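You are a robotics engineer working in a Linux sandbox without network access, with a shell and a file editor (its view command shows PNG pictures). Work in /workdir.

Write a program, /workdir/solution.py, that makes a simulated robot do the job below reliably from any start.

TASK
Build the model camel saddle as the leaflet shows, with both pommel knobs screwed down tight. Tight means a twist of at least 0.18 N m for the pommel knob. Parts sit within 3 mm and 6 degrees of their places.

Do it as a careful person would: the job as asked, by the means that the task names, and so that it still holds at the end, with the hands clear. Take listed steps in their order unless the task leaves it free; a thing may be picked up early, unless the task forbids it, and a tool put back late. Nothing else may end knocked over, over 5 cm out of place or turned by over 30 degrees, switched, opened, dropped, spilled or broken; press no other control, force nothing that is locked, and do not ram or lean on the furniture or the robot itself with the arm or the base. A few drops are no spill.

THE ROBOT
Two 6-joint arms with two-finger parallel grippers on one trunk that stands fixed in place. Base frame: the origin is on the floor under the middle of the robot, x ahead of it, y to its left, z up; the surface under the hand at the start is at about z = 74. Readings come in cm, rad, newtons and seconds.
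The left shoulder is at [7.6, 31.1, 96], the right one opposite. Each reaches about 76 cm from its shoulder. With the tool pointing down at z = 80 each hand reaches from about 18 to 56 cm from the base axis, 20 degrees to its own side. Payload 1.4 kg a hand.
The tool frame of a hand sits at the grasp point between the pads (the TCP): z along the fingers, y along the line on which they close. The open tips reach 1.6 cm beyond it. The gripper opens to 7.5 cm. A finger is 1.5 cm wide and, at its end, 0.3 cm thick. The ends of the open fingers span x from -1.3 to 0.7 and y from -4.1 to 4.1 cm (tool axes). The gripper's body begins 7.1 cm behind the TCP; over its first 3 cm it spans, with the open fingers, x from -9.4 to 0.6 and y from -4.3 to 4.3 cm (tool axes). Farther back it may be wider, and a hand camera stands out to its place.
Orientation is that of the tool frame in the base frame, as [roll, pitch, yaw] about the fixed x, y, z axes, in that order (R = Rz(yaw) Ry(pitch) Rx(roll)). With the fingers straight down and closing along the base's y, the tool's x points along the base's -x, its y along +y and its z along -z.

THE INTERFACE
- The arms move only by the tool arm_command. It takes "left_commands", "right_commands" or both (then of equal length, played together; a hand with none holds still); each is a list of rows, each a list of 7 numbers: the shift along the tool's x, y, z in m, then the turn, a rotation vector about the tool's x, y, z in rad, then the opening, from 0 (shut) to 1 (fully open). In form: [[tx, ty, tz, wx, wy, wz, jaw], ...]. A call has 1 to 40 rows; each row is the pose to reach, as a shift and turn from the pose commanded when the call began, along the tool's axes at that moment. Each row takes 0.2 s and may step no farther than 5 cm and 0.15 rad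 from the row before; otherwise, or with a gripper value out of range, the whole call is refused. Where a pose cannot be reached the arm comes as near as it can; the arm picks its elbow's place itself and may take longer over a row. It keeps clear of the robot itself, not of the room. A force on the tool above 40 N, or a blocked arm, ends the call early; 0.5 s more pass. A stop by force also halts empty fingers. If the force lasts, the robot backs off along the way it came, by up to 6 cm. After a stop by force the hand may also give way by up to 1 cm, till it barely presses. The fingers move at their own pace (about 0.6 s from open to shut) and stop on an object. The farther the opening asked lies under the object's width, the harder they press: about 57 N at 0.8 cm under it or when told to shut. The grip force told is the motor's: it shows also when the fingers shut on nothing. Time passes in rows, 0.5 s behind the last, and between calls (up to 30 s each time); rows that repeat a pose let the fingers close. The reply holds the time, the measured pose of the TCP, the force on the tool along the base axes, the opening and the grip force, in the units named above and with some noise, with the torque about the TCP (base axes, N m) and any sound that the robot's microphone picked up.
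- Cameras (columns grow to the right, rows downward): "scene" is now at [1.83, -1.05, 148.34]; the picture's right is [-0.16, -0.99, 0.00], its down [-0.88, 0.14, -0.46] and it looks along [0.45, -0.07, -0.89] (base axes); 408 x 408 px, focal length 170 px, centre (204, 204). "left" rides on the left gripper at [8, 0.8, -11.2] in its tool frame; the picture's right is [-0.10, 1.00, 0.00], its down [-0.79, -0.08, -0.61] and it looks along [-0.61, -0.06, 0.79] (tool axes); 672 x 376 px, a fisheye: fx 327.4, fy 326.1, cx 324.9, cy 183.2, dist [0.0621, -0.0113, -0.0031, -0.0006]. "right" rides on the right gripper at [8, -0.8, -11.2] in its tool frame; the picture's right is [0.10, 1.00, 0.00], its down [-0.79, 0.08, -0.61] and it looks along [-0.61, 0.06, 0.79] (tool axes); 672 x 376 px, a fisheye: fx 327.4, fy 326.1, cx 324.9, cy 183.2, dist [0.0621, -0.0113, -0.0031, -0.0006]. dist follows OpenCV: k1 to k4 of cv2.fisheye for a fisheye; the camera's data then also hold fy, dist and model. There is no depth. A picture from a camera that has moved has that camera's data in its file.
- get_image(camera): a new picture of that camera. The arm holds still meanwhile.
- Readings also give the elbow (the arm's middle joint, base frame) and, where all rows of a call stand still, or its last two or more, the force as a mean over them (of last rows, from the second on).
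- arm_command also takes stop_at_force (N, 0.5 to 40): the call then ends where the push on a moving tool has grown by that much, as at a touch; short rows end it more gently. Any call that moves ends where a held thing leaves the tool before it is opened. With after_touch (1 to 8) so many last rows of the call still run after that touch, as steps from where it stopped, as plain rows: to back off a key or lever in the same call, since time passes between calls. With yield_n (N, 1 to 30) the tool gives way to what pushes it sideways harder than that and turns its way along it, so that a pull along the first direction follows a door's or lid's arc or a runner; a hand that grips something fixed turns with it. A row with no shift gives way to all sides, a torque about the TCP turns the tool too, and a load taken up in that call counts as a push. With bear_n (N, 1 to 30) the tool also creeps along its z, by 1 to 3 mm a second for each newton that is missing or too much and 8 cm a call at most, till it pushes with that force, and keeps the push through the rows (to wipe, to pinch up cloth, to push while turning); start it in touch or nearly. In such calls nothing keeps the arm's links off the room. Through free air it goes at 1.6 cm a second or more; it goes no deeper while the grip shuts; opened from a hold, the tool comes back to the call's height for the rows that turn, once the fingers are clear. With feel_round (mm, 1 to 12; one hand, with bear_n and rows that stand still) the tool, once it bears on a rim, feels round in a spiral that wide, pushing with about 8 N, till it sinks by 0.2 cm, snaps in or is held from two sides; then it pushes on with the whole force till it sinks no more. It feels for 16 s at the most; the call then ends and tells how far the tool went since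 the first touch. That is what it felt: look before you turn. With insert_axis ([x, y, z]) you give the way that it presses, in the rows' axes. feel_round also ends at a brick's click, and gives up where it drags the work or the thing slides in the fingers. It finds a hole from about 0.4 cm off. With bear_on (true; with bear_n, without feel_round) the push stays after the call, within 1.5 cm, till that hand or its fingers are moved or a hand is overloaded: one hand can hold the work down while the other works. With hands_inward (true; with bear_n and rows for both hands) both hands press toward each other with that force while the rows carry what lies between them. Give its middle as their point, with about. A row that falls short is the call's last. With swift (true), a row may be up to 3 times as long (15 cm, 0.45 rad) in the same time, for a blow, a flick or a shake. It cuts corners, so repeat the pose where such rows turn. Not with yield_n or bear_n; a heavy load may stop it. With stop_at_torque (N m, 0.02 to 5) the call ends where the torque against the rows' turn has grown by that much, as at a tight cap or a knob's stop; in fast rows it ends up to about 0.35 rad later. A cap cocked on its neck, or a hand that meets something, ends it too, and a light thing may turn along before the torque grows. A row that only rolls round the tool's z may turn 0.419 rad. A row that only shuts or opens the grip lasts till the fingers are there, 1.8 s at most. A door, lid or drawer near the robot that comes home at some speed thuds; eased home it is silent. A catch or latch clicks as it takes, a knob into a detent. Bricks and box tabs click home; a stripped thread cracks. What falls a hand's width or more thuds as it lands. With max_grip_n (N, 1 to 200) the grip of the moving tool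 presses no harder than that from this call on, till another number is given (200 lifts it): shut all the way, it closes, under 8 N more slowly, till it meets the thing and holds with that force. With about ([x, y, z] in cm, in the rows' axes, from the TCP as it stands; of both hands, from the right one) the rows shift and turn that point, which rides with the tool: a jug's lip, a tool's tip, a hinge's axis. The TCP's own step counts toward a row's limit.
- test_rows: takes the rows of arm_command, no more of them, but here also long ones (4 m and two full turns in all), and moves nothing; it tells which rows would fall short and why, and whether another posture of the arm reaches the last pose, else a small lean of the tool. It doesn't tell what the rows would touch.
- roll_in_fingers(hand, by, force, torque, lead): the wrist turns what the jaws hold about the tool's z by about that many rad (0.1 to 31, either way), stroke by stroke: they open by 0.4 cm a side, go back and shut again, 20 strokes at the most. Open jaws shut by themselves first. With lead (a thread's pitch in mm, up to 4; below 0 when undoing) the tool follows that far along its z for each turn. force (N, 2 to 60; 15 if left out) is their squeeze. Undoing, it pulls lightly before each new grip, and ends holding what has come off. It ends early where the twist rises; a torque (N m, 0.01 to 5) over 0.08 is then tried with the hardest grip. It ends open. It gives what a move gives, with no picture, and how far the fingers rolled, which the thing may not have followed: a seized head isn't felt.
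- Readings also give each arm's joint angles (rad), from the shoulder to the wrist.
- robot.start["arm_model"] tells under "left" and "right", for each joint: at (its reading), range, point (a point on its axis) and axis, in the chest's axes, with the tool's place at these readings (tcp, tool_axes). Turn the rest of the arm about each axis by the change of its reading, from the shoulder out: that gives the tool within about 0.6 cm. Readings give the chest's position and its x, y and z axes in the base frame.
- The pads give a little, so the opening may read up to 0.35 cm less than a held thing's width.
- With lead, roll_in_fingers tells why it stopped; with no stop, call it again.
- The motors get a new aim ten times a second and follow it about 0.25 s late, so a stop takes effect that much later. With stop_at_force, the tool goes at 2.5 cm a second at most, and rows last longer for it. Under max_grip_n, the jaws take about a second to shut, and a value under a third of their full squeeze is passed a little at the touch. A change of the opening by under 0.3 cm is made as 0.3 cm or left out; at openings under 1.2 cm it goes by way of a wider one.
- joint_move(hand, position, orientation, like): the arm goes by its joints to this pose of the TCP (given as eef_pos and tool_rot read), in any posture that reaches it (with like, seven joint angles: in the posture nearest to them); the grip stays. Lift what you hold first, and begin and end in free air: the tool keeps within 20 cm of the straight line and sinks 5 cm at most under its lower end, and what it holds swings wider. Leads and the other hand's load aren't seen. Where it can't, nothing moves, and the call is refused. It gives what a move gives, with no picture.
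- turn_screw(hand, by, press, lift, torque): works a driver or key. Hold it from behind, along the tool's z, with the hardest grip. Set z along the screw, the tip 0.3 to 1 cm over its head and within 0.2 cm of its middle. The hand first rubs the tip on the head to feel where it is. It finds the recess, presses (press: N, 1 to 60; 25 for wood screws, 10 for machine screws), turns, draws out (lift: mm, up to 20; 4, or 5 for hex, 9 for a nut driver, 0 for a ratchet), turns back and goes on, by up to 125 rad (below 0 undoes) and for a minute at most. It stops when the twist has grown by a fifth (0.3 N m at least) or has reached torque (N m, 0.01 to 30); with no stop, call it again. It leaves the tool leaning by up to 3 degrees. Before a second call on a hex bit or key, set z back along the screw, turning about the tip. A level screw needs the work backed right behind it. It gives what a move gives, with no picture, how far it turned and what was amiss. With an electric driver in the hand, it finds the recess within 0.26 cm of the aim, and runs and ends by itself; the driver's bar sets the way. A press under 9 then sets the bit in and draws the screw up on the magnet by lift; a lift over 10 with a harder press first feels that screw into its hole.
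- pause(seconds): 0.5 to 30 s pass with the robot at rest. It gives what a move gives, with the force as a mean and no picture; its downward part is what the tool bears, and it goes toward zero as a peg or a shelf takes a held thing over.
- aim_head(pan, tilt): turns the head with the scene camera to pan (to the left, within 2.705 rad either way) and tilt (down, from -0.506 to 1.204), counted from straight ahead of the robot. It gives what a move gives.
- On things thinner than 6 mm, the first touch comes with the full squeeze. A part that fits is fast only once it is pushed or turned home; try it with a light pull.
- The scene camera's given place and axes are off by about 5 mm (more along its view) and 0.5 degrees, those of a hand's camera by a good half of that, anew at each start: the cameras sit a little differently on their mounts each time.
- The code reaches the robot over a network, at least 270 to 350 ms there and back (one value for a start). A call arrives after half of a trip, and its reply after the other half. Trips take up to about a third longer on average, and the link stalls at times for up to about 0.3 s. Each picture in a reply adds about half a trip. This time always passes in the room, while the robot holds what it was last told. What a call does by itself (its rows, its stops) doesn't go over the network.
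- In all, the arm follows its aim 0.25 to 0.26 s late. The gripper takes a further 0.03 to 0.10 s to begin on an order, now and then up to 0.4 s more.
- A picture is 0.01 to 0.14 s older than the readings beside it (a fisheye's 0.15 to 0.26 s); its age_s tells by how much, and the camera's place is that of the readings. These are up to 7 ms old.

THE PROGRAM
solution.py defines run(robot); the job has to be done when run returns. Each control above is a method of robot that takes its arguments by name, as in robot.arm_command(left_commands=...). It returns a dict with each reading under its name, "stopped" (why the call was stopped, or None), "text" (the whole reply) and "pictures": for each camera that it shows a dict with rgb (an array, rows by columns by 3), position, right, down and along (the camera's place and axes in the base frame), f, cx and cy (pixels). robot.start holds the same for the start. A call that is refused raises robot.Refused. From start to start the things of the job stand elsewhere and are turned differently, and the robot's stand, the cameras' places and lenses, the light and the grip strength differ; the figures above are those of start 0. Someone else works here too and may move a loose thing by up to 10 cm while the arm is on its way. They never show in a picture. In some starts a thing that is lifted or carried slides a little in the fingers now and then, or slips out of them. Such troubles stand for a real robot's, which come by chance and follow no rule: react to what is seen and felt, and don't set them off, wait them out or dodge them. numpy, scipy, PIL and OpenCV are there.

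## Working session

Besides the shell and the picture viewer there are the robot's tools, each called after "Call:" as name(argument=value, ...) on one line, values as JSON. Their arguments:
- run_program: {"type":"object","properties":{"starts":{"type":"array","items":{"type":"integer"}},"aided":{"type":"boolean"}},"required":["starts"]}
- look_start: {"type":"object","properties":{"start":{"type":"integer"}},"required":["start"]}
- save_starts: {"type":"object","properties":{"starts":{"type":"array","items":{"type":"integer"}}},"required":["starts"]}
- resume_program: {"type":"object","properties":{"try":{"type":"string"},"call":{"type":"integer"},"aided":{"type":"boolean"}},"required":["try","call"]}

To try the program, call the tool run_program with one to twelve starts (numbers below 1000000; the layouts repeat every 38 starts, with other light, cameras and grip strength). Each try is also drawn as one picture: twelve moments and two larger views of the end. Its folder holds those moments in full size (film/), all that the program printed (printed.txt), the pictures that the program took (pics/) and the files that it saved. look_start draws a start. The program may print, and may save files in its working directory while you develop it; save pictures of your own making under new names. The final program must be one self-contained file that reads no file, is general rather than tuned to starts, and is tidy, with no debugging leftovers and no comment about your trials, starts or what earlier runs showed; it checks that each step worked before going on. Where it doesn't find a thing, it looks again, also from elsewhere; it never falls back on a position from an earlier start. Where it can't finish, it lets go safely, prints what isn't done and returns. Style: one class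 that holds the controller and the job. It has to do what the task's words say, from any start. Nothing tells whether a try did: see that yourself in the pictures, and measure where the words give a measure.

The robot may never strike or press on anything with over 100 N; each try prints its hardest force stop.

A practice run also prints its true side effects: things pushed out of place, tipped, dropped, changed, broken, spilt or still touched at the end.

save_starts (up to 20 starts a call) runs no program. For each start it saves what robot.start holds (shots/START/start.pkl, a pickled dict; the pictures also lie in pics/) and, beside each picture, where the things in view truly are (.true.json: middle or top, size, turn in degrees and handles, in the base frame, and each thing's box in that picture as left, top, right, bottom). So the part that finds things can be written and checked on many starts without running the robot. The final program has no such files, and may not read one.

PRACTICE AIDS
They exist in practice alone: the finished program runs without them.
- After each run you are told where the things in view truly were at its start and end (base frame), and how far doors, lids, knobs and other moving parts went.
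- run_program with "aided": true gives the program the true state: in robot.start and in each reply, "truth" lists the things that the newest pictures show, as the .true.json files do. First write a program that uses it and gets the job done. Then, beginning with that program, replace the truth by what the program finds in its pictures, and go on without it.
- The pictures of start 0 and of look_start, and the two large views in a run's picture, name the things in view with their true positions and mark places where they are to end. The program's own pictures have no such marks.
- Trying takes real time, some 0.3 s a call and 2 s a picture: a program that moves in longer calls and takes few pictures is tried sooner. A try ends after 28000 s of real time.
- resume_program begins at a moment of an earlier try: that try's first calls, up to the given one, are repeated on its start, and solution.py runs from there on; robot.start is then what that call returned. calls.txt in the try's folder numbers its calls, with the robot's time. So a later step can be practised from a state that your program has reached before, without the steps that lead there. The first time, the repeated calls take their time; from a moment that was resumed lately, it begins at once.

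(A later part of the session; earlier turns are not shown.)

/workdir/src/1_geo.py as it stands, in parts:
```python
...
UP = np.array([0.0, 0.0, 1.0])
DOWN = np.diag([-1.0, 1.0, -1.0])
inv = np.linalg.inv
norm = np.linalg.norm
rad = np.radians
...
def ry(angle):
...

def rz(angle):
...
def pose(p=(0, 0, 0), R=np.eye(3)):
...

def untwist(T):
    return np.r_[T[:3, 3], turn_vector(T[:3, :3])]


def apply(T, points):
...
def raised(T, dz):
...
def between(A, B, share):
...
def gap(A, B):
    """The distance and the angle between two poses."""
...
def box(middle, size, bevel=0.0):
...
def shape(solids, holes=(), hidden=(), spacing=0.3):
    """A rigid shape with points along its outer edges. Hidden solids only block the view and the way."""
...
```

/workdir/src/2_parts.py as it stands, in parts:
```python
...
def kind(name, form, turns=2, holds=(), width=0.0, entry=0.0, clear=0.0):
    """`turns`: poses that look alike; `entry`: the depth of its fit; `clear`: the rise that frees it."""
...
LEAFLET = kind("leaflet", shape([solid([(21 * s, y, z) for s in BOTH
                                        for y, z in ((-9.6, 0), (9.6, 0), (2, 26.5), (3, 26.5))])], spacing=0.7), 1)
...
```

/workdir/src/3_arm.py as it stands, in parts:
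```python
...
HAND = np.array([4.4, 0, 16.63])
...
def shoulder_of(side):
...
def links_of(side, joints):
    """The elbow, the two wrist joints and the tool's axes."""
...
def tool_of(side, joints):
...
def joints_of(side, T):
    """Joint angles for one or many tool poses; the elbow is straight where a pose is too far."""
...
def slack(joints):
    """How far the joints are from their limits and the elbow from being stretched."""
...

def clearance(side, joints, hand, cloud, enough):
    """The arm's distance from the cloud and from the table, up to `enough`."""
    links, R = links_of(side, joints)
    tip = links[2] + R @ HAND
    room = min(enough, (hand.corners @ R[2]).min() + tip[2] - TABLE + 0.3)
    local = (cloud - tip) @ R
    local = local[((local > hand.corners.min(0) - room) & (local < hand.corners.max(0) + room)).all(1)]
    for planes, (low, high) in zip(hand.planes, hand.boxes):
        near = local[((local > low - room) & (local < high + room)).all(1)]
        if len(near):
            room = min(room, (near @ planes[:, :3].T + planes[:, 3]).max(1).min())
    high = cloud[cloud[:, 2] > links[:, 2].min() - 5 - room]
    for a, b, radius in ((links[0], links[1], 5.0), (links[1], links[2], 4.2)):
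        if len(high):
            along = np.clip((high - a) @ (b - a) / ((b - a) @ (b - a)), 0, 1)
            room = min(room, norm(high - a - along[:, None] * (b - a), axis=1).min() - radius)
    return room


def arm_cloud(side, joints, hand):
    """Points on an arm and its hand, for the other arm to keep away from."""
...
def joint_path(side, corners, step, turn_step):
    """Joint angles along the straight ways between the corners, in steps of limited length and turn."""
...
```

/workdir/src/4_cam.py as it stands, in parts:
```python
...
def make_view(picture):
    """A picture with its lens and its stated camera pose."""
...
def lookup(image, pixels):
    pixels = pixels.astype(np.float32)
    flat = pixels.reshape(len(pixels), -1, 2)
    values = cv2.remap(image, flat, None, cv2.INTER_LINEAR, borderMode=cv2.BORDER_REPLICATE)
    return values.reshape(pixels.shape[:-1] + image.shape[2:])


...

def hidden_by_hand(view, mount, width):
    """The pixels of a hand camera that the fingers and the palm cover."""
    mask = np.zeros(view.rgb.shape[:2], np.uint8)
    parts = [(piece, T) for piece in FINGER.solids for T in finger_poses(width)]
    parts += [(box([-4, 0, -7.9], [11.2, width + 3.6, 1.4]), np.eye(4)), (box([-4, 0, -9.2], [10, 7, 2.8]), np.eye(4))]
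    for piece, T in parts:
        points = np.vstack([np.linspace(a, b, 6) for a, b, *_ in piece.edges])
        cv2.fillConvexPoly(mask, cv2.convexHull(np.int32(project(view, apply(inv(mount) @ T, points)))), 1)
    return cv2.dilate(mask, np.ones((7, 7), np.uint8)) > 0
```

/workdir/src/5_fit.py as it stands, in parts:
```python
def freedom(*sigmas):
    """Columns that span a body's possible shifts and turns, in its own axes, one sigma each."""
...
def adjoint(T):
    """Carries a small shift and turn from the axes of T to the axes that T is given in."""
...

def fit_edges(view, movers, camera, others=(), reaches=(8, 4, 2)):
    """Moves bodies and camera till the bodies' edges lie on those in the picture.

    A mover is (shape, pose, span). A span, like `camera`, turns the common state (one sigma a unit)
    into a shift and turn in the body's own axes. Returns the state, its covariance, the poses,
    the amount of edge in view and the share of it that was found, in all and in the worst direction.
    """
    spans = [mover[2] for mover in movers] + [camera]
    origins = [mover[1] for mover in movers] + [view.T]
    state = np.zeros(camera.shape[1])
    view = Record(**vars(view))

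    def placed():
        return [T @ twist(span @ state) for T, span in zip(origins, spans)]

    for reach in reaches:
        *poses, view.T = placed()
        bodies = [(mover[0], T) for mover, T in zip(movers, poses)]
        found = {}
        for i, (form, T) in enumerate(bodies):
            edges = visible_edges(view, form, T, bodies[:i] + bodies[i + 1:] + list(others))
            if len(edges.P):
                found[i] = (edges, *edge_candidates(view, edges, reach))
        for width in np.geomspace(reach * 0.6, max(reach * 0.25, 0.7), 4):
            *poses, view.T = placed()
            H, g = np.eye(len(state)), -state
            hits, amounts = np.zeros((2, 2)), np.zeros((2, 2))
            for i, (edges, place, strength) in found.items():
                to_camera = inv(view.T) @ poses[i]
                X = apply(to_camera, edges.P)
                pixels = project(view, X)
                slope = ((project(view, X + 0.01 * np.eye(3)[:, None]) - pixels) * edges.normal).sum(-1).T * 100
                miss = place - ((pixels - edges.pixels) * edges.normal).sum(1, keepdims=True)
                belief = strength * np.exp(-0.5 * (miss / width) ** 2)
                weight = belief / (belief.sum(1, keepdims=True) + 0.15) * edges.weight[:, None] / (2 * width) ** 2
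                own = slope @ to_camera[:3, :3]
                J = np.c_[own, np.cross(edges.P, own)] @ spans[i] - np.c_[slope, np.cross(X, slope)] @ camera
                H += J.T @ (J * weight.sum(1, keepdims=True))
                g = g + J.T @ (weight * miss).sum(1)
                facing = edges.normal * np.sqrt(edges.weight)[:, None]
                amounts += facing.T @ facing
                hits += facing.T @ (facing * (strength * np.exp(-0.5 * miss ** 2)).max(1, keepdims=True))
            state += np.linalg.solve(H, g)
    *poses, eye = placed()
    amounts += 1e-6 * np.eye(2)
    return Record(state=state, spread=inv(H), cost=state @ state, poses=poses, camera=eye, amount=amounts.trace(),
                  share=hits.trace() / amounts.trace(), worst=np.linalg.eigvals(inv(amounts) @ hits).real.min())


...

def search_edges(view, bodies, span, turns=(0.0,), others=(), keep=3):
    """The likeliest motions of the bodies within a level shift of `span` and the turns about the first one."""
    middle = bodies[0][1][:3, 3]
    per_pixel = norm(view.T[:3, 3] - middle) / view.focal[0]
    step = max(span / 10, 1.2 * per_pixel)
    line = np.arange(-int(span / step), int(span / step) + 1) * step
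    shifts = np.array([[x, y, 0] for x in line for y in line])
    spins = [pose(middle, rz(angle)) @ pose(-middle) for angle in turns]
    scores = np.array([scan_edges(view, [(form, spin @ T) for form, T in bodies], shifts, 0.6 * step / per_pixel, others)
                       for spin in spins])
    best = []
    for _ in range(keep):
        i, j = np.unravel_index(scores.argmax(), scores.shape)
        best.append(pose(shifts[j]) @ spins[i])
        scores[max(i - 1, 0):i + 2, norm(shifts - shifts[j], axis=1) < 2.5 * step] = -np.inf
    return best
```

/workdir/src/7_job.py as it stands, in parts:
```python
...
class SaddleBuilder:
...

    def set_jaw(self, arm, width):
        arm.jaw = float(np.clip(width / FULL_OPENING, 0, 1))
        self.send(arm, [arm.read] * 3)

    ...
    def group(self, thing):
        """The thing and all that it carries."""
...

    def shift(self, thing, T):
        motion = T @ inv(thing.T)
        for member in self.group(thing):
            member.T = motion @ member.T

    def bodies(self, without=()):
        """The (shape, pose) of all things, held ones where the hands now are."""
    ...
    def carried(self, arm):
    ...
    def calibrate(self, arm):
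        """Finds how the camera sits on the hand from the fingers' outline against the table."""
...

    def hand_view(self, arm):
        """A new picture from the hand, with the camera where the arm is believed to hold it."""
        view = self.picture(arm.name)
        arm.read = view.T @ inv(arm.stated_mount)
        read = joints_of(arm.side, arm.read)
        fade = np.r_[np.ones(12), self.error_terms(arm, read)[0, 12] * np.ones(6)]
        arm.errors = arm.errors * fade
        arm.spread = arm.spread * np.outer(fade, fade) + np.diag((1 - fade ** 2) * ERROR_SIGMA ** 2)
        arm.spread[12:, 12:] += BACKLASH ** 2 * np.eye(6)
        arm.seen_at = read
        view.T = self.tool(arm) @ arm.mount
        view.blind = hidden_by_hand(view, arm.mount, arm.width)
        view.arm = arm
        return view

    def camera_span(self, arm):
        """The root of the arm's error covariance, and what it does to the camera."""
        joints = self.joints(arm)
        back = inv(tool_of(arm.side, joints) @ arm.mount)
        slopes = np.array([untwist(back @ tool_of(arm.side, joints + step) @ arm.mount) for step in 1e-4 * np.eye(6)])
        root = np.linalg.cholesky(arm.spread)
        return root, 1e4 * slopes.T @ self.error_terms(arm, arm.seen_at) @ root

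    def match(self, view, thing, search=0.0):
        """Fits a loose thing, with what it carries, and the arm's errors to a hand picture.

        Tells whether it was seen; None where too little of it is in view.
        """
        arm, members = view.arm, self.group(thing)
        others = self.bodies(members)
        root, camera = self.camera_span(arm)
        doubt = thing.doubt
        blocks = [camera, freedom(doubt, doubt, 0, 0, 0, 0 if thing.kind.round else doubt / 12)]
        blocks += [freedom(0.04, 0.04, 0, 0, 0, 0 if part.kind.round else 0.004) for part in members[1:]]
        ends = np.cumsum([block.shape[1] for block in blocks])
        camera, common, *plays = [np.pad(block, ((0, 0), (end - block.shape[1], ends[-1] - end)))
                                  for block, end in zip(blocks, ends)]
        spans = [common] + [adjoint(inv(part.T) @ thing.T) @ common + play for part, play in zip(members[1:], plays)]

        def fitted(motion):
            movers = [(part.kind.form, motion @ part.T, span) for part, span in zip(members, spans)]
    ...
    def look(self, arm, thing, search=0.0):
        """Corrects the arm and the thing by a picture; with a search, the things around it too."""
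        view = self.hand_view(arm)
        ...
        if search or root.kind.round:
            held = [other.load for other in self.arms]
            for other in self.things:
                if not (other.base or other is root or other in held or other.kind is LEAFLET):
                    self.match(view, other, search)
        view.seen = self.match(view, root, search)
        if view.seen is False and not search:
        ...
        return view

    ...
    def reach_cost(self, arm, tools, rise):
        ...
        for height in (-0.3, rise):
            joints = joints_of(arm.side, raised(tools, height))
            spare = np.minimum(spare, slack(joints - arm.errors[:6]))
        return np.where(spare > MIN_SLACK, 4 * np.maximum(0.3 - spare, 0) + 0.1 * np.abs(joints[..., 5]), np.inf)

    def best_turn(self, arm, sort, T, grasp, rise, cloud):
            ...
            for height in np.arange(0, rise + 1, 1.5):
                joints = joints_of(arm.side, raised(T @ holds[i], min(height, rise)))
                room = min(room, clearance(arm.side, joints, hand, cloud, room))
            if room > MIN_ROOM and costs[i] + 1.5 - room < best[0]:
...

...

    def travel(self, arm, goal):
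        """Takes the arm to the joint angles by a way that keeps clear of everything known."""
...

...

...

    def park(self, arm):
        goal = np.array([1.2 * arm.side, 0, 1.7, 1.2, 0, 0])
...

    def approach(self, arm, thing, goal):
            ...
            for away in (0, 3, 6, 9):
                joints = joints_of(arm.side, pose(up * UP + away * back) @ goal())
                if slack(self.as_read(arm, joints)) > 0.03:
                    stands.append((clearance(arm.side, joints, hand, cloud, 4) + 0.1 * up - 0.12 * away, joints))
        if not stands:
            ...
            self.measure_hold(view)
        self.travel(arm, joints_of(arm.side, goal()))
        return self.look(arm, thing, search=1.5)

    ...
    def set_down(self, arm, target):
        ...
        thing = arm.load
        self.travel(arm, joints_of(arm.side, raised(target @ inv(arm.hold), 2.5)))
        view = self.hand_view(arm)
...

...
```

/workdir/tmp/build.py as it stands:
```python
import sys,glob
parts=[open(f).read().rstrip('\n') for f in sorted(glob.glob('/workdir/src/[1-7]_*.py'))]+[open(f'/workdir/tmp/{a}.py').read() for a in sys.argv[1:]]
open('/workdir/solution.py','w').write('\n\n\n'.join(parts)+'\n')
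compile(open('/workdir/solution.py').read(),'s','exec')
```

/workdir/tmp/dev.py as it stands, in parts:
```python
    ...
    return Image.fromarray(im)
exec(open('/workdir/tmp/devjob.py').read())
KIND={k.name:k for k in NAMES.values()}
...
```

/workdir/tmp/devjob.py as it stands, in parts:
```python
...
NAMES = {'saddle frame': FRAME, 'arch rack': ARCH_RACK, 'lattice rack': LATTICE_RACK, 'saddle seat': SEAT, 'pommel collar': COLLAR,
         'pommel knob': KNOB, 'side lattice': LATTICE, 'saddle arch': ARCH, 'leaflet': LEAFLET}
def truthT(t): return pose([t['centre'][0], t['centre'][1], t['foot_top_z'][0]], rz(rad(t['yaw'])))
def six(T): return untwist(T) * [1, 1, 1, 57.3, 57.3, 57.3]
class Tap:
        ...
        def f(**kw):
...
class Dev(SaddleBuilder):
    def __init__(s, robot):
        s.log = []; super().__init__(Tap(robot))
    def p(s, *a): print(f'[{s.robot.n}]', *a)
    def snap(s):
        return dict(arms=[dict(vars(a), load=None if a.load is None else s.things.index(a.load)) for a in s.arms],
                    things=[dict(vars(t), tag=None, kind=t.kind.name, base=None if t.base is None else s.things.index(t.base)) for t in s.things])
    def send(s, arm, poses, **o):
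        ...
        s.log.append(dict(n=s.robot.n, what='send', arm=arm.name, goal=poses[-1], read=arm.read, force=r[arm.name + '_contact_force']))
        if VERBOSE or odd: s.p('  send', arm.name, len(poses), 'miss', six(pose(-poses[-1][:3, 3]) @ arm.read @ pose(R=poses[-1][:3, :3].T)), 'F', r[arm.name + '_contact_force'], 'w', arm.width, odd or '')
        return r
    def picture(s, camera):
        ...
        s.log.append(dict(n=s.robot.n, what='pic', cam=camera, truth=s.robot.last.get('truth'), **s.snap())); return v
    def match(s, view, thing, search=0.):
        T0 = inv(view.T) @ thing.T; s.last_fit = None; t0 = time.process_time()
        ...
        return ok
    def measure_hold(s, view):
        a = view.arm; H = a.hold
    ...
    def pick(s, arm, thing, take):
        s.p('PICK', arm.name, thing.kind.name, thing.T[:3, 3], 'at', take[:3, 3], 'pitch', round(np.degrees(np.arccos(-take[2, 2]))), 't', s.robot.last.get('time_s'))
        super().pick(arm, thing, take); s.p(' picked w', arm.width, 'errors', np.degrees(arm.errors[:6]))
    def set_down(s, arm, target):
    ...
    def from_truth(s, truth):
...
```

View /workdir/start0/pics/000_scene.png

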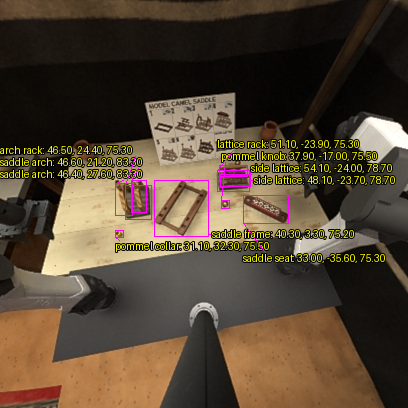

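```bash
cd /workdir && cp -r src old/src_ctx2 && python3 - <<'EOF'
import re
def sub(f, a, b, n=1):
    s=open(f).read(); assert a in s, (f,a); open(f,'w').write(s.replace(a,b) if n==0 else s.replace(a,b,n))
# ---- geometry: vectorised twist
sub('src/1_geo.py','''def untwist(T):''','''def poses_of(shifts, turns):
    """Poses from arrays of shifts and turn vectors."""
    T = np.zeros(turns.shape[:-1] + (4, 4))
    T[..., :3, :3] = Rotation.from_rotvec(turns.reshape(-1, 3)).as_matrix().reshape(turns.shape + (3,))
    T[..., :3, 3], T[..., 3, 3] = shifts, 1
    return T


def untwist(T):''')
# ---- arm
sub('src/3_arm.py','''def clearance(side, joints, hand, cloud, enough):
    """The arm's distance from the cloud and from the table, up to `enough`."""
    links, R = links_of(side, joints)
    tip = links[2] + R @ HAND
''','''def clearance(links, tool, hand, cloud, enough):
    """The arm's distance from the cloud and from the table, up to `enough`."""
    R, tip = tool[:3, :3], tool[:3, 3]
''')
# ---- lookup for many points
sub('src/4_cam.py','''    pixels = pixels.astype(np.float32)
    flat = pixels.reshape(len(pixels), -1, 2)
    values = cv2.remap(image, flat, None, cv2.INTER_LINEAR, borderMode=cv2.BORDER_REPLICATE)
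    return values.reshape(pixels.shape[:-1] + image.shape[2:])''','''    count = pixels.size // 2
    grid = np.resize(pixels.astype(np.float32), (count // 512 + 1, 512, 2))
    values = cv2.remap(image, grid, None, cv2.INTER_LINEAR, borderMode=cv2.BORDER_REPLICATE)
    return values.reshape(-1, *image.shape[2:])[:count].reshape(pixels.shape[:-1] + image.shape[2:])''')
sub('src/4_cam.py','\n\n\n\n\ndef hidden_by_hand','\n\n\ndef hidden_by_hand')
# ---- fit: initial state, per-mover tallies
sub('src/5_fit.py','def fit_edges(view, movers, camera, others=(), reaches=(8, 4, 2)):','def fit_edges(view, movers, camera, others=(), reaches=(8, 4, 2), start=0.0):')
sub('src/5_fit.py','''into a shift and turn in the body's own axes. Returns the state, its covariance, the poses,
    the amount of edge in view and the share of it that was found, in all and in the worst direction.''','''into a shift and turn in the body's own axes. Returns the state, its covariance, the poses,
    and for each mover the amount of edge in view and the amount found, by direction.''')
sub('src/5_fit.py','state = np.zeros(camera.shape[1])','state = np.zeros(camera.shape[1]) + start')
sub('src/5_fit.py','hits, amounts = np.zeros((2, 2)), np.zeros((2, 2))','hits, amounts = np.zeros((2, len(movers), 2, 2))')
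sub('src/5_fit.py','amounts += facing.T @ facing','amounts[i] = facing.T @ facing')
sub('src/5_fit.py','hits += facing.T','hits[i] = facing.T')
sub('src/5_fit.py','''    amounts += 1e-6 * np.eye(2)
    return Record(state=state, spread=inv(H), cost=state @ state, poses=poses, camera=eye, amount=amounts.trace(),
                  share=hits.trace() / amounts.trace(), worst=np.linalg.eigvals(inv(amounts) @ hits).real.min())
''','''    return Record(state=state, spread=inv(H), cost=state @ state, poses=poses, camera=eye, hits=hits, amounts=amounts,
                  **vars(tally(hits, amounts)))


def tally(hits, amounts):
    """The amount of edge in view and the share of it that was found, in all and in the worst direction."""
    hits, amounts = hits.sum(0), amounts.sum(0) + 1e-6 * np.eye(2)
    return Record(amount=amounts.trace(), share=hits.trace() / amounts.trace(),
                  worst=np.linalg.eigvals(inv(amounts) @ hits).real.min())
''')
EOF
cat > /tmp/head.py <<'EOF'
# ---------------------------------------------------------------- the job

# The tool's true pose differs from its reading by a shift and a turn in the axes before the last joint.
# Their sigmas: for a constant, for a slope along each joint and for a part that holds only nearby.
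USUAL_JOINTS = np.array([0, 0.5, 1.6, 1.0, 0, 0])
ERROR_SIGMA = np.ravel([[0.35, 0.35, 0.55] + [rad(2.2)] * 3, [0.35, 0.7, 0.35] + [rad(0.7)] * 3]
                       + [[0.35] * 3 + [rad(0.7)] * 3] * 4 + [[0.15] * 3 + [rad(0.7)] * 3, [0.12] * 3 + [rad(0.25)] * 3])
BACKLASH = np.array([0.08] * 3 + [rad(0.15)] * 3)
MIN_SLACK = 0.06
MIN_ROOM = 0.4
PICK_RISE = 3.2
FOOTPRINT = box([0, 0, 10], [25, 15.2, 20])


class SaddleBuilder:
    """Moves the arms by what the cameras show and builds the saddle step by step."""

    def __init__(self, robot):
        self.robot = robot
        self.random = np.random.default_rng(0)
        self.arms = [Record(name=name, side=side, jaw=1.0, load=None, hold=None, errors=0 * ERROR_SIGMA,
                            spread=np.diag(ERROR_SIGMA ** 2), seen_at=USUAL_JOINTS)
                     for name, side in (("left", 1), ("right", -1))]
        self.note(robot.start)
        for arm in self.arms:
            arm.mount = arm.stated_mount = inv(arm.read) @ make_view(robot.start["pictures"][arm.name]).T
        self.things = []
        self.frame = None

    # ------------------------------------------------------------ readings and plain moves

    def note(self, reply):
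        for arm in self.arms:
            R = Rotation.from_euler("xyz", reply[arm.name + "_tool_rot"]).as_matrix()
            arm.read = pose(reply[arm.name + "_eef_pos"], R)
            arm.width = reply[arm.name + "_width"]
        return reply

    def error_terms(self, arm, joints):
        nearness = np.exp(-(norm(joints - arm.seen_at, axis=-1, keepdims=True) / 0.6) ** 2)
        return np.concatenate([np.ones_like(nearness), joints - USUAL_JOINTS, nearness], -1)

    def error_at(self, arm, read):
        """The true pose of the tool in the axes of its reading, for one or many readings."""
        joints = joints_of(arm.side, read)
        error = self.error_terms(arm, joints) @ arm.errors.reshape(-1, 6)
        roll = poses_of(0, joints[..., 5:] * UP)
        return roll @ poses_of(error[..., :3], error[..., 3:]) @ np.swapaxes(roll, -1, -2)

    def tool(self, arm):
        return arm.read @ self.error_at(arm, arm.read)

    def as_read(self, arm, T, rounds=3):
        """What the readings tell when the tool truly is at T."""
        read = T
        for _ in range(rounds):
            read = T @ inv(self.error_at(arm, read))
        return read

    def joints(self, arm, T=None, rounds=3):
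        """The joints' readings now, or with the tool at T."""
        return joints_of(arm.side, arm.read if T is None else self.as_read(arm, T, rounds))

    def send(self, arm, poses, **options):
        """Plays poses, given as the readings would tell them, on from where the arm is."""
        origin = arm.read
        for first in range(0, len(poses), 20):
            chunk = poses[first:first + 20]
            rows = [[*(untwist(inv(origin) @ T) * [0.01, 0.01, 0.01, 1, 1, 1]), arm.jaw] for T in chunk]
            reply = self.note(self.robot.arm_command(**{arm.name + "_commands": rows}, **options))
            origin = chunk[-1]
            if reply["stopped"]:
                break
        return reply

    def glide(self, arm, T, step=1.5, **options):
        """One straight move of the tool to T."""
        goal = self.as_read(arm, T)
        distance, angle = gap(arm.read, goal)
        count = int(max(distance / step, angle / 0.1)) + 1
        return self.send(arm, [between(arm.read, goal, min(i / count, 1)) for i in range(1, count + 2)], **options)

    def move(self, arm, T, within=0.15, step=1.5):
        """A straight move through free air, repeated till the joints' friction is made up for."""
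        if self.glide(arm, T, step)["stopped"]:
            raise RuntimeError("the hand was stopped on its way")
        goal = self.joints(arm, T)
        gain, before = np.ones(6), None
        for _ in range(6):
            distance, angle = gap(arm.read, tool_of(arm.side, goal))
            if distance + 6 * angle < within:
                return
            read = self.joints(arm)
            miss = goal - read
            if before is not None:
                gain = np.where((miss * before > 0) & (np.abs(miss) > 0.6 * np.abs(before)), gain + 0.7, 1.0)
            before = miss
            if distance > 2 or angle > 0.1:
                raise RuntimeError("the hand does not get to its place")
            self.send(arm, [tool_of(arm.side, read + np.clip(gain * miss, -0.02, 0.02))] * 2)

EOF
python3 - <<'EOF'
s=open('/workdir/src/7_job.py').read()
s=open('/tmp/head.py').read()+s[s.index('    def set_jaw'):]
a=s.index('    def hand_view'); b=s.index('    def measure_hold')
s=s[:a]+'''    def hand_view(self, arm):
        """A new picture from the hand, with the camera where the arm is believed to hold it."""
        view = self.picture(arm.name)
        arm.read = view.T @ inv(arm.stated_mount)
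        joints = self.joints(arm)
        fade = np.r_[np.ones(len(ERROR_SIGMA) - 6), self.error_terms(arm, joints)[-1] * np.ones(6)]
        arm.errors = arm.errors * fade
        arm.spread = arm.spread * np.outer(fade, fade) + np.diag((1 - fade ** 2) * ERROR_SIGMA ** 2)
        arm.spread[-6:, -6:] += np.diag(BACKLASH ** 2)
        arm.seen_at = joints
        view.T = self.tool(arm) @ arm.mount
        view.blind = hidden_by_hand(view, arm.mount, arm.width)
        view.arm = arm
        return view

    def camera_span(self, arm):
        """Six directions in which the arm's errors may lie: how they move the camera and change the errors."""
        terms = np.kron(self.error_terms(arm, arm.seen_at), np.eye(6))
        root = np.linalg.cholesky(terms @ arm.spread @ terms.T)
        return adjoint(inv(arm.mount) @ pose(R=rz(arm.seen_at[5]))) @ root, arm.spread @ terms.T @ inv(root).T

    def match(self, view, things, search=0.0):
        """Fits loose things, with what they carry, and the arm's errors to a hand picture.

        Notes for each whether it was seen: None where too little of it is in view.
        """
        arm = view.arm
        camera, gain = self.camera_span(arm)
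        parts = [part for thing in things for part in self.group(thing)]
        blocks = [camera] + [freedom(0.04, 0.04, 0, 0, 0, 0.004) if part.base else
                             freedom(part.doubt, part.doubt, 0, 0, 0, part.doubt / 12) for part in parts]
        ends = np.cumsum([block.shape[1] for block in blocks])
        camera, *spans = [np.pad(block, ((0, 0), (end - block.shape[1], ends[-1] - end)))
                          for block, end in zip(blocks, ends)]
        for part, span in zip(parts, spans):
            span[5] *= not part.kind.round
            if part.base:
                span += adjoint(inv(part.T) @ part.base.T) @ spans[parts.index(part.base)]
        movers = [(part.kind.form, part.T, span) for part, span in zip(parts, spans)]
        others = self.bodies(parts)
        reaches = (12, 6, 3, 2) if search else (6, 3, 2)
        fits = [fit_edges(view, movers, camera, others, reaches)]
        if search and fits[0].amount > 8 and fits[0].worst < 0.6:
            main = int(np.argmax(np.trace(fits[0].amounts, axis1=1, axis2=2)))
            for motion in search_edges(view, [mover[:2] for mover in movers], main, search, (-0.07, 0.0, 0.07), others):
                start = state_for(view, movers[main], camera, motion)
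                fits.append(fit_edges(view, movers, camera, others, reaches, start))
        fit = max(fits, key=lambda f: f.share + f.worst - f.cost / 300 - (f.amount < 0.5 * fits[0].amount))
        self.last_fit = fit
        for thing in things:
            own = [self.root(part) is thing for part in parts]
            found = thing.found = tally(fit.hits[own], fit.amounts[own])
            thing.seen = None if found.amount < (8 if thing.kind.round else 40) else bool(
                found.share > 0.47 and found.worst > 0.38)
        good = [thing for thing in things if thing.seen]
        if good and any(thing.seen is False for thing in things):
            self.match(view, good, search)
        elif good:
            arm.errors = arm.errors + gain @ fit.state[:6]
            arm.spread = arm.spread - gain @ (np.eye(6) - fit.spread[:6, :6]) @ gain.T
            view.T = self.tool(arm) @ arm.mount
            for part, T in zip(parts, fit.poses):
                if self.root(part).seen:
                    part.T, part.doubt = T, 0.3

    def look(self, arm, thing, search=0.0):
        """Corrects the arm and the things in view by a picture, and makes sure that the thing is there."""
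        view = self.hand_view(arm)
        root = self.root(thing)
        held = [other.load for other in self.arms]
        self.match(view, [other for other in self.things
                          if not (other.base or other in held or other.kind is LEAFLET)], search)
        if root.seen is False:
            root.doubt = 1.0
            self.match(view, [root], 2.5)
        if root.seen is False:
            raise RuntimeError(f"the {root.kind.name} is not where it was")
        view.seen = root.seen
        return view

'''+s[b:]
def sub(a,b):
    global s
    assert a in s,a; s=s.replace(a,b)
sub('''            joints = joints_of(arm.side, raised(tools, height))
            spare = np.minimum(spare, slack(joints - arm.errors[:6]))''','''            joints = self.joints(arm, raised(tools, height), 1)
            spare = np.minimum(spare, slack(joints))''')
sub('''                joints = joints_of(arm.side, raised(T @ holds[i], min(height, rise)))
                room = min(room, clearance(arm.side, joints, hand, cloud, room))''','''                tool = raised(T @ holds[i], min(height, rise))
                room = clearance(links_of(arm.side, joints_of(arm.side, tool))[0], tool, hand, cloud, room)''')
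a=s.index('    def travel'); b=s.index('    def park')
s=s[:a]+'''    def room(self, arm, joints, hand, cloud, enough):
        """The tool's place at these readings, and the arm's distance from the cloud."""
        links, R = links_of(arm.side, joints)
        read = pose(links[2] + R @ HAND, R)
        tool = read @ self.error_at(arm, read)
        return tool[:3, 3], clearance(links, tool, hand, cloud, enough)

    def travel(self, arm, goal):
        """Takes the arm to the joint angles by a way that keeps clear of everything known."""
        other = self.arms[arm.side > 0]
        start, hand = self.joints(arm), self.hand(arm)
        cloud = np.vstack([self.cloud(self.carried(arm)), arm_cloud(other.side, self.joints(other), self.hand(other))])
        ends = [self.room(arm, joints, hand, cloud, 5) for joints in (start, goal)]
        if ends[1][1] < 0.2 or slack(goal) < 0:
            raise RuntimeError("the hand's goal is blocked or out of reach")

        def free(joints, margin):
            place, room = self.room(arm, joints, hand, cloud, margin)
            return room >= min(margin, *(least - 0.2 + 0.05 * margin * norm(place - end) for end, least in ends))

        routes = self.routes(start, goal)
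        for margin in (5, 2.5, 1.2):
            for corners in routes:
                if all(free(joints, margin) for joints in corners[1:-1]) and all(
                        free(joints, margin) for joints in self.random.permutation(joint_path(arm.side, corners, 1.5, 0.1))):
                    path = joint_path(arm.side, corners, 3, 0.12)
                    if self.send(arm, [tool_of(arm.side, joints) for joints in path + path[-1:]])["stopped"]:
                        raise RuntimeError("the arm was stopped on its way")
                    return
        raise RuntimeError("there is no free way for the arm")

'''+s[b:]
sub('''                joints = joints_of(arm.side, pose(up * UP + away * back) @ goal())
                if slack(self.as_read(arm, joints)) > 0.03:
                    stands.append((clearance(arm.side, joints, hand, cloud, 4) + 0.1 * up - 0.12 * away, joints))''','''                joints = self.joints(arm, pose(up * UP + away * back) @ goal())
                if slack(joints) > 0.03:
                    stands.append((self.room(arm, joints, hand, cloud, 4)[1] + 0.1 * up - 0.12 * away, joints))''')
sub('self.travel(arm, joints_of(arm.side, goal()))','self.travel(arm, self.joints(arm, goal()))')
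sub('self.travel(arm, joints_of(arm.side, raised(target @ inv(arm.hold), 2.5)))','self.travel(arm, self.joints(arm, raised(target @ inv(arm.hold), 2.5)))')
sub('''        for other in self.things:
            if not (other.base or other is thing or other.kind is LEAFLET):
                self.match(view, other, 1.5)
''','''        self.match(view, self.standing(), 1.5)
''')
sub('''        held = [other.load for other in self.arms]
        self.match(view, [other for other in self.things
                          if not (other.base or other in held or other.kind is LEAFLET)], search)
''','''        self.match(view, self.standing(), search)
''')
sub('''    def shift(self''','''    def standing(self):
        """The things that stand on the table."""
        held = [arm.load for arm in self.arms]
        return [thing for thing in self.things if not (thing.base or thing in held or thing.kind is LEAFLET)]

    def shift(self''')
open('/workdir/src/7_job.py','w').write(s)
s=open('/workdir/src/5_fit.py').read()
sub('def search_edges(view, bodies, span,','def search_edges(view, bodies, main, span,')
sub('the turns about the first one','the turns about the main one')
sub('middle = bodies[0][1][:3, 3]','middle = bodies[main][1][:3, 3]')
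s+='''

def state_for(view, mover, camera, motion):
    """The smallest state that shows the mover as if it had made the level motion."""
    _, T, span = mover
    relative = span - adjoint(inv(T) @ view.T) @ camera
    across = np.linalg.svd(apply(inv(T), view.T[:3, 3])[None])[2][1:]
    rows = np.block([[across, np.zeros((2, 3))], [np.zeros(3), T[2, :3]]])
    return np.linalg.pinv(rows @ relative) @ rows @ untwist(inv(T) @ motion @ T)
'''
open('/workdir/src/5_fit.py','w').write(s)
s=open('/workdir/tmp/devjob.py').read()
a=s.index('    def match(');b=s.index('    def measure_hold')
s=s[:a]+'''    def match(s, view, things, search=0.):
        top = not s.depth; s.depth += 1; C = view.T; T0 = [t.T for t in things]; t0 = time.process_time()
        try: super().match(view, things, search)
        finally: s.depth -= 1
        if top:
            s.log.append(dict(n=s.robot.n, what='match', cam=view.T, **s.snap()))
            if VERBOSE or any(t.seen is False for t in things):
                s.p('  match', view.arm.name[0], 'cam', six(inv(C) @ view.T).round(1), ' '.join(f"{t.kind.name.replace(' ', '')[-7:]}{'' if t.seen else '!!'}:{t.found.share:.2f}/{t.found.worst:.2f}n{t.found.amount:.0f}d{norm((t.T - T)[:3, 3]):.1f}" for t, T in zip(things, T0) if t.seen is not None), f'{time.process_time() - t0:.1f}s')
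'''+s[b:]
sub("s.log = []; super()","s.log = []; s.depth = 0; super()")
sub("'errors', np.degrees(arm.errors[:6])","'error', six(s.error_at(arm, arm.read))")
sub("if VERBOSE or odd: s.p('  send'","if VERBOSE > 1 or odd: s.p('  send'")
sub("tag=None, kind","tag=None, found=None, kind")
open('/workdir/tmp/devjob.py','w').write(s)
EOF
cat > tmp/aided.py <<'EOF'
def survey(s):
    for arm in s.arms: s.park(arm)
    s.robot.aim_head(pan=0, tilt=0.95); s.picture('scene'); s.from_truth(s.robot.truth)
    for arm in s.arms:
        for i, (swing, out, pitch) in enumerate(((0.1, 27, 25), (-0.6, 32, 25))):
            R = rz(swing * arm.side)
            s.travel(arm, joints_of(arm.side, pose(shoulder_of(arm.side) + R @ [out, 0, 7], R @ ry(-rad(pitch)) @ DOWN)))
            if i == 0:
                s.calibrate(arm); s.p('mount', six(inv(arm.stated_mount) @ arm.mount)); s.set_jaw(arm, 0)
            v = s.hand_view(arm); s.from_truth(s.robot.truth)
            s.match(v, s.standing(), 4)
        s.park(arm)
Dev.survey = survey
# dev stand-in for re-finding: truth
_look = Dev.look
def look(s, arm, thing, search=0.):
    try: return _look(s, arm, thing, search)
    except RuntimeError:
        r = s.root(thing); c = [truthT(t) for t in s.robot.truth if NAMES.get(t['name']) is r.kind]
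        T = min(c, key=lambda T: norm((T - r.T)[:3, 3])); T = min(T @ r.kind.turns, key=lambda A: gap(A, r.T)[1])
        s.p('MOVED', r.kind.name, six(inv(r.T) @ T)); s.shift(r, T); r.doubt = 1.; s.moved = True
        return _look(s, arm, thing, 2.5)
Dev.look = look
_approach = Dev.approach
def approach(s, arm, thing, goal):
    for _ in range(3):
        s.moved = False; v = _approach(s, arm, thing, goal)
        if not s.moved: return v
Dev.approach = approach
VERBOSE = 1
EOF
python3 tmp/build.py devjob aided
```

```text
(no output)
```

Call:
run_program(starts=[0], aided=true)

```text
start 0: the program ran to its end; ended at 376 s after 248 calls; force stops 0; side effects: saddle arch is still touched; picture: runs/009_start0/film.png
truly, at the start (base frame, cm): saddle frame middle [40.3, 3.3, 75.2], turned 144.0 degrees; saddle arch middle [46.4, 27.6, 83.3], turned -88.0 degrees; side lattice middle [48.1, -23.7, 78.7], turned -93.0 degrees; pommel collar middle [31.1, 32.3, 75.5], turned 114.0 degrees; saddle arch middle [46.6, 21.2, 83.3], turned -88.0 degrees; side lattice middle [54.1, -24.0, 78.7], turned -93.0 degrees; pommel collar middle [58.8, 34.5, 75.5], turned 44.0 degrees; saddle seat middle [33.0, -35.6, 75.3], turned -131.0 degrees; pommel knob middle [61.1, -29.1, 75.5], turned 164.0 degrees; pommel knob middle [37.9, -17.0, 75.5], turned -143.0 degrees; arch rack middle [46.5, 24.4, 75.3], turned -88.0 degrees; lattice rack middle [51.1, -23.9, 75.3], turned -93.0 degrees
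truly, at the end (base frame, cm): saddle frame middle [31.9, -6.0, 75.2], turned -165.0 degrees; saddle arch middle [23.5, -9.0, 84.7], turned -165.0 degrees; side lattice middle [33.5, -11.8, 78.6], turned -165.0 degrees; pommel collar middle [31.1, 32.3, 75.5], turned 114.0 degrees; saddle arch middle [40.7, -3.7, 91.7], turned -165.0 degrees; side lattice middle [30.4, -0.2, 78.6], turned -165.0 degrees; saddle seat middle [33.0, -35.6, 75.3], turned -131.0 degrees; pommel knob middle [61.1, -29.1, 75.5], turned 164.0 degrees; pommel knob middle [37.9, -17.0, 75.5], turned -143.0 degrees; arch rack middle [46.4, 24.4, 75.3], turned -88.0 degrees; lattice rack middle [51.1, -23.9, 75.3], turned -93.0 degrees; leaflet middle [77.4, -8.2, 87.3], turned -89.0 degrees
n72d0.1 collar:0.74/0.66n40d0.1 rchrack:0.69/0.66n193d0.1 0.1s
[241]  lined up 0.2 [-0.06  0.08 -0.01 -0.06 -0.12 -0.02]
[245]   hold arch 0.57 0.53 n54 change [ 0.01  0.01 -0.1   0.04  1.   -0.18]
[245]  picked w 1.74 error [-0.26 -0.2  -0.48  1.21 -2.82  1.85]
[245] INSERT arch [-8.8  0.   0.9]
[247]   match l cam [ 0.   0.1 -0.   0.2  0.   0.4] frame!!:0.56/0.37n552d0.0 seat:0.82/0.74n79d0.1 knob:0.88/0.86n21d0.1 knob:0.84/0.79n14d0.1 icerack:0.68/0.59n61d0.0 0.8s
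[247]   match l cam [ 0.  0.  0. -0. -0.  0.] frame!!:0.57/0.37n554d0.0 0.4s
[247] MOVED frame [ 0.13 -0.09 -0.    0.   -0.    0.16]
[248]   match l cam [-0.   0.1 -0.   0.1  0.   0. ] frame!!:0.56/0.37n555d0.0 seat:0.83/0.76n79d0.0 knob:0.88/0.86n21d0.0 knob:0.82/0.74n15d0.0 icerack:0.69/0.60n60d0.0 0.7s
[248]   match l cam [ 0.  0.  0. -0. -0. -0.] frame!!:0.56/0.37n555d0.0 0.4s
Traceback (most recent call last):
  File "solution.py", line 1290, in look
    try: return _look(s, arm, thing, search)
                ~~~~~^^^^^^^^^^^^^^^^^^^^^^^
  File "solution.py", line 879, in look
    raise RuntimeError(f"the {root.kind.name} is not where it was")
RuntimeError: the frame is not where it was

During handling of the above exception, another exception occurred:

Traceback (most recent call last):
  File "solution.py", line 1266, in build
    try: super().build()
         ~~~~~~~~~~~~~^^
  File "solution.py", line 1184, in build
    self.fit_next(sort, slots)
    ~~~~~~~~~~~~~^^^^^^^^^^^^^
  File "solution.py", line 1177, in fit_next
    self.insert(plan.arm, base, local)
    ~~~~~~~~~~~^^^^^^^^^^^^^^^^^^^^^^^
  File "solution.py", line 1245, in insert
    s.p('INSERT', arm.load.kind.name, local[:3, 3]); super().insert(arm, base, local); s.show()
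                                                     ~~~~~~~~~~~~~~^^^^^^^^^^^^^^^^^^
  File "solution.py", line 1074, in insert
    self.measure_hold(self.approach(arm, base, lambda: above(sort.clear + 1)))
                      ~~~~~~~~~~~~~^^^^^^^^^^^^^^^^^^^^^^^^^^^^^^^^^^^^^^^^^^
  File "solution.py", line 1300, in approach
    s.moved = False; v = _approach(s, arm, thing, goal)
                         ~~~~~~~~~^^^^^^^^^^^^^^^^^^^^^
  File "solution.py", line 1012, in approach
    view = self.look(arm, thing, search=2.5)
  File "solution.py", line 1295, in look
    return _look(s, arm, thing, 2.5)
  File "solution.py", line 879, in look
    raise RuntimeError(f"the {root.kind.name} is not where it was")
RuntimeError: the frame is not where it was
```

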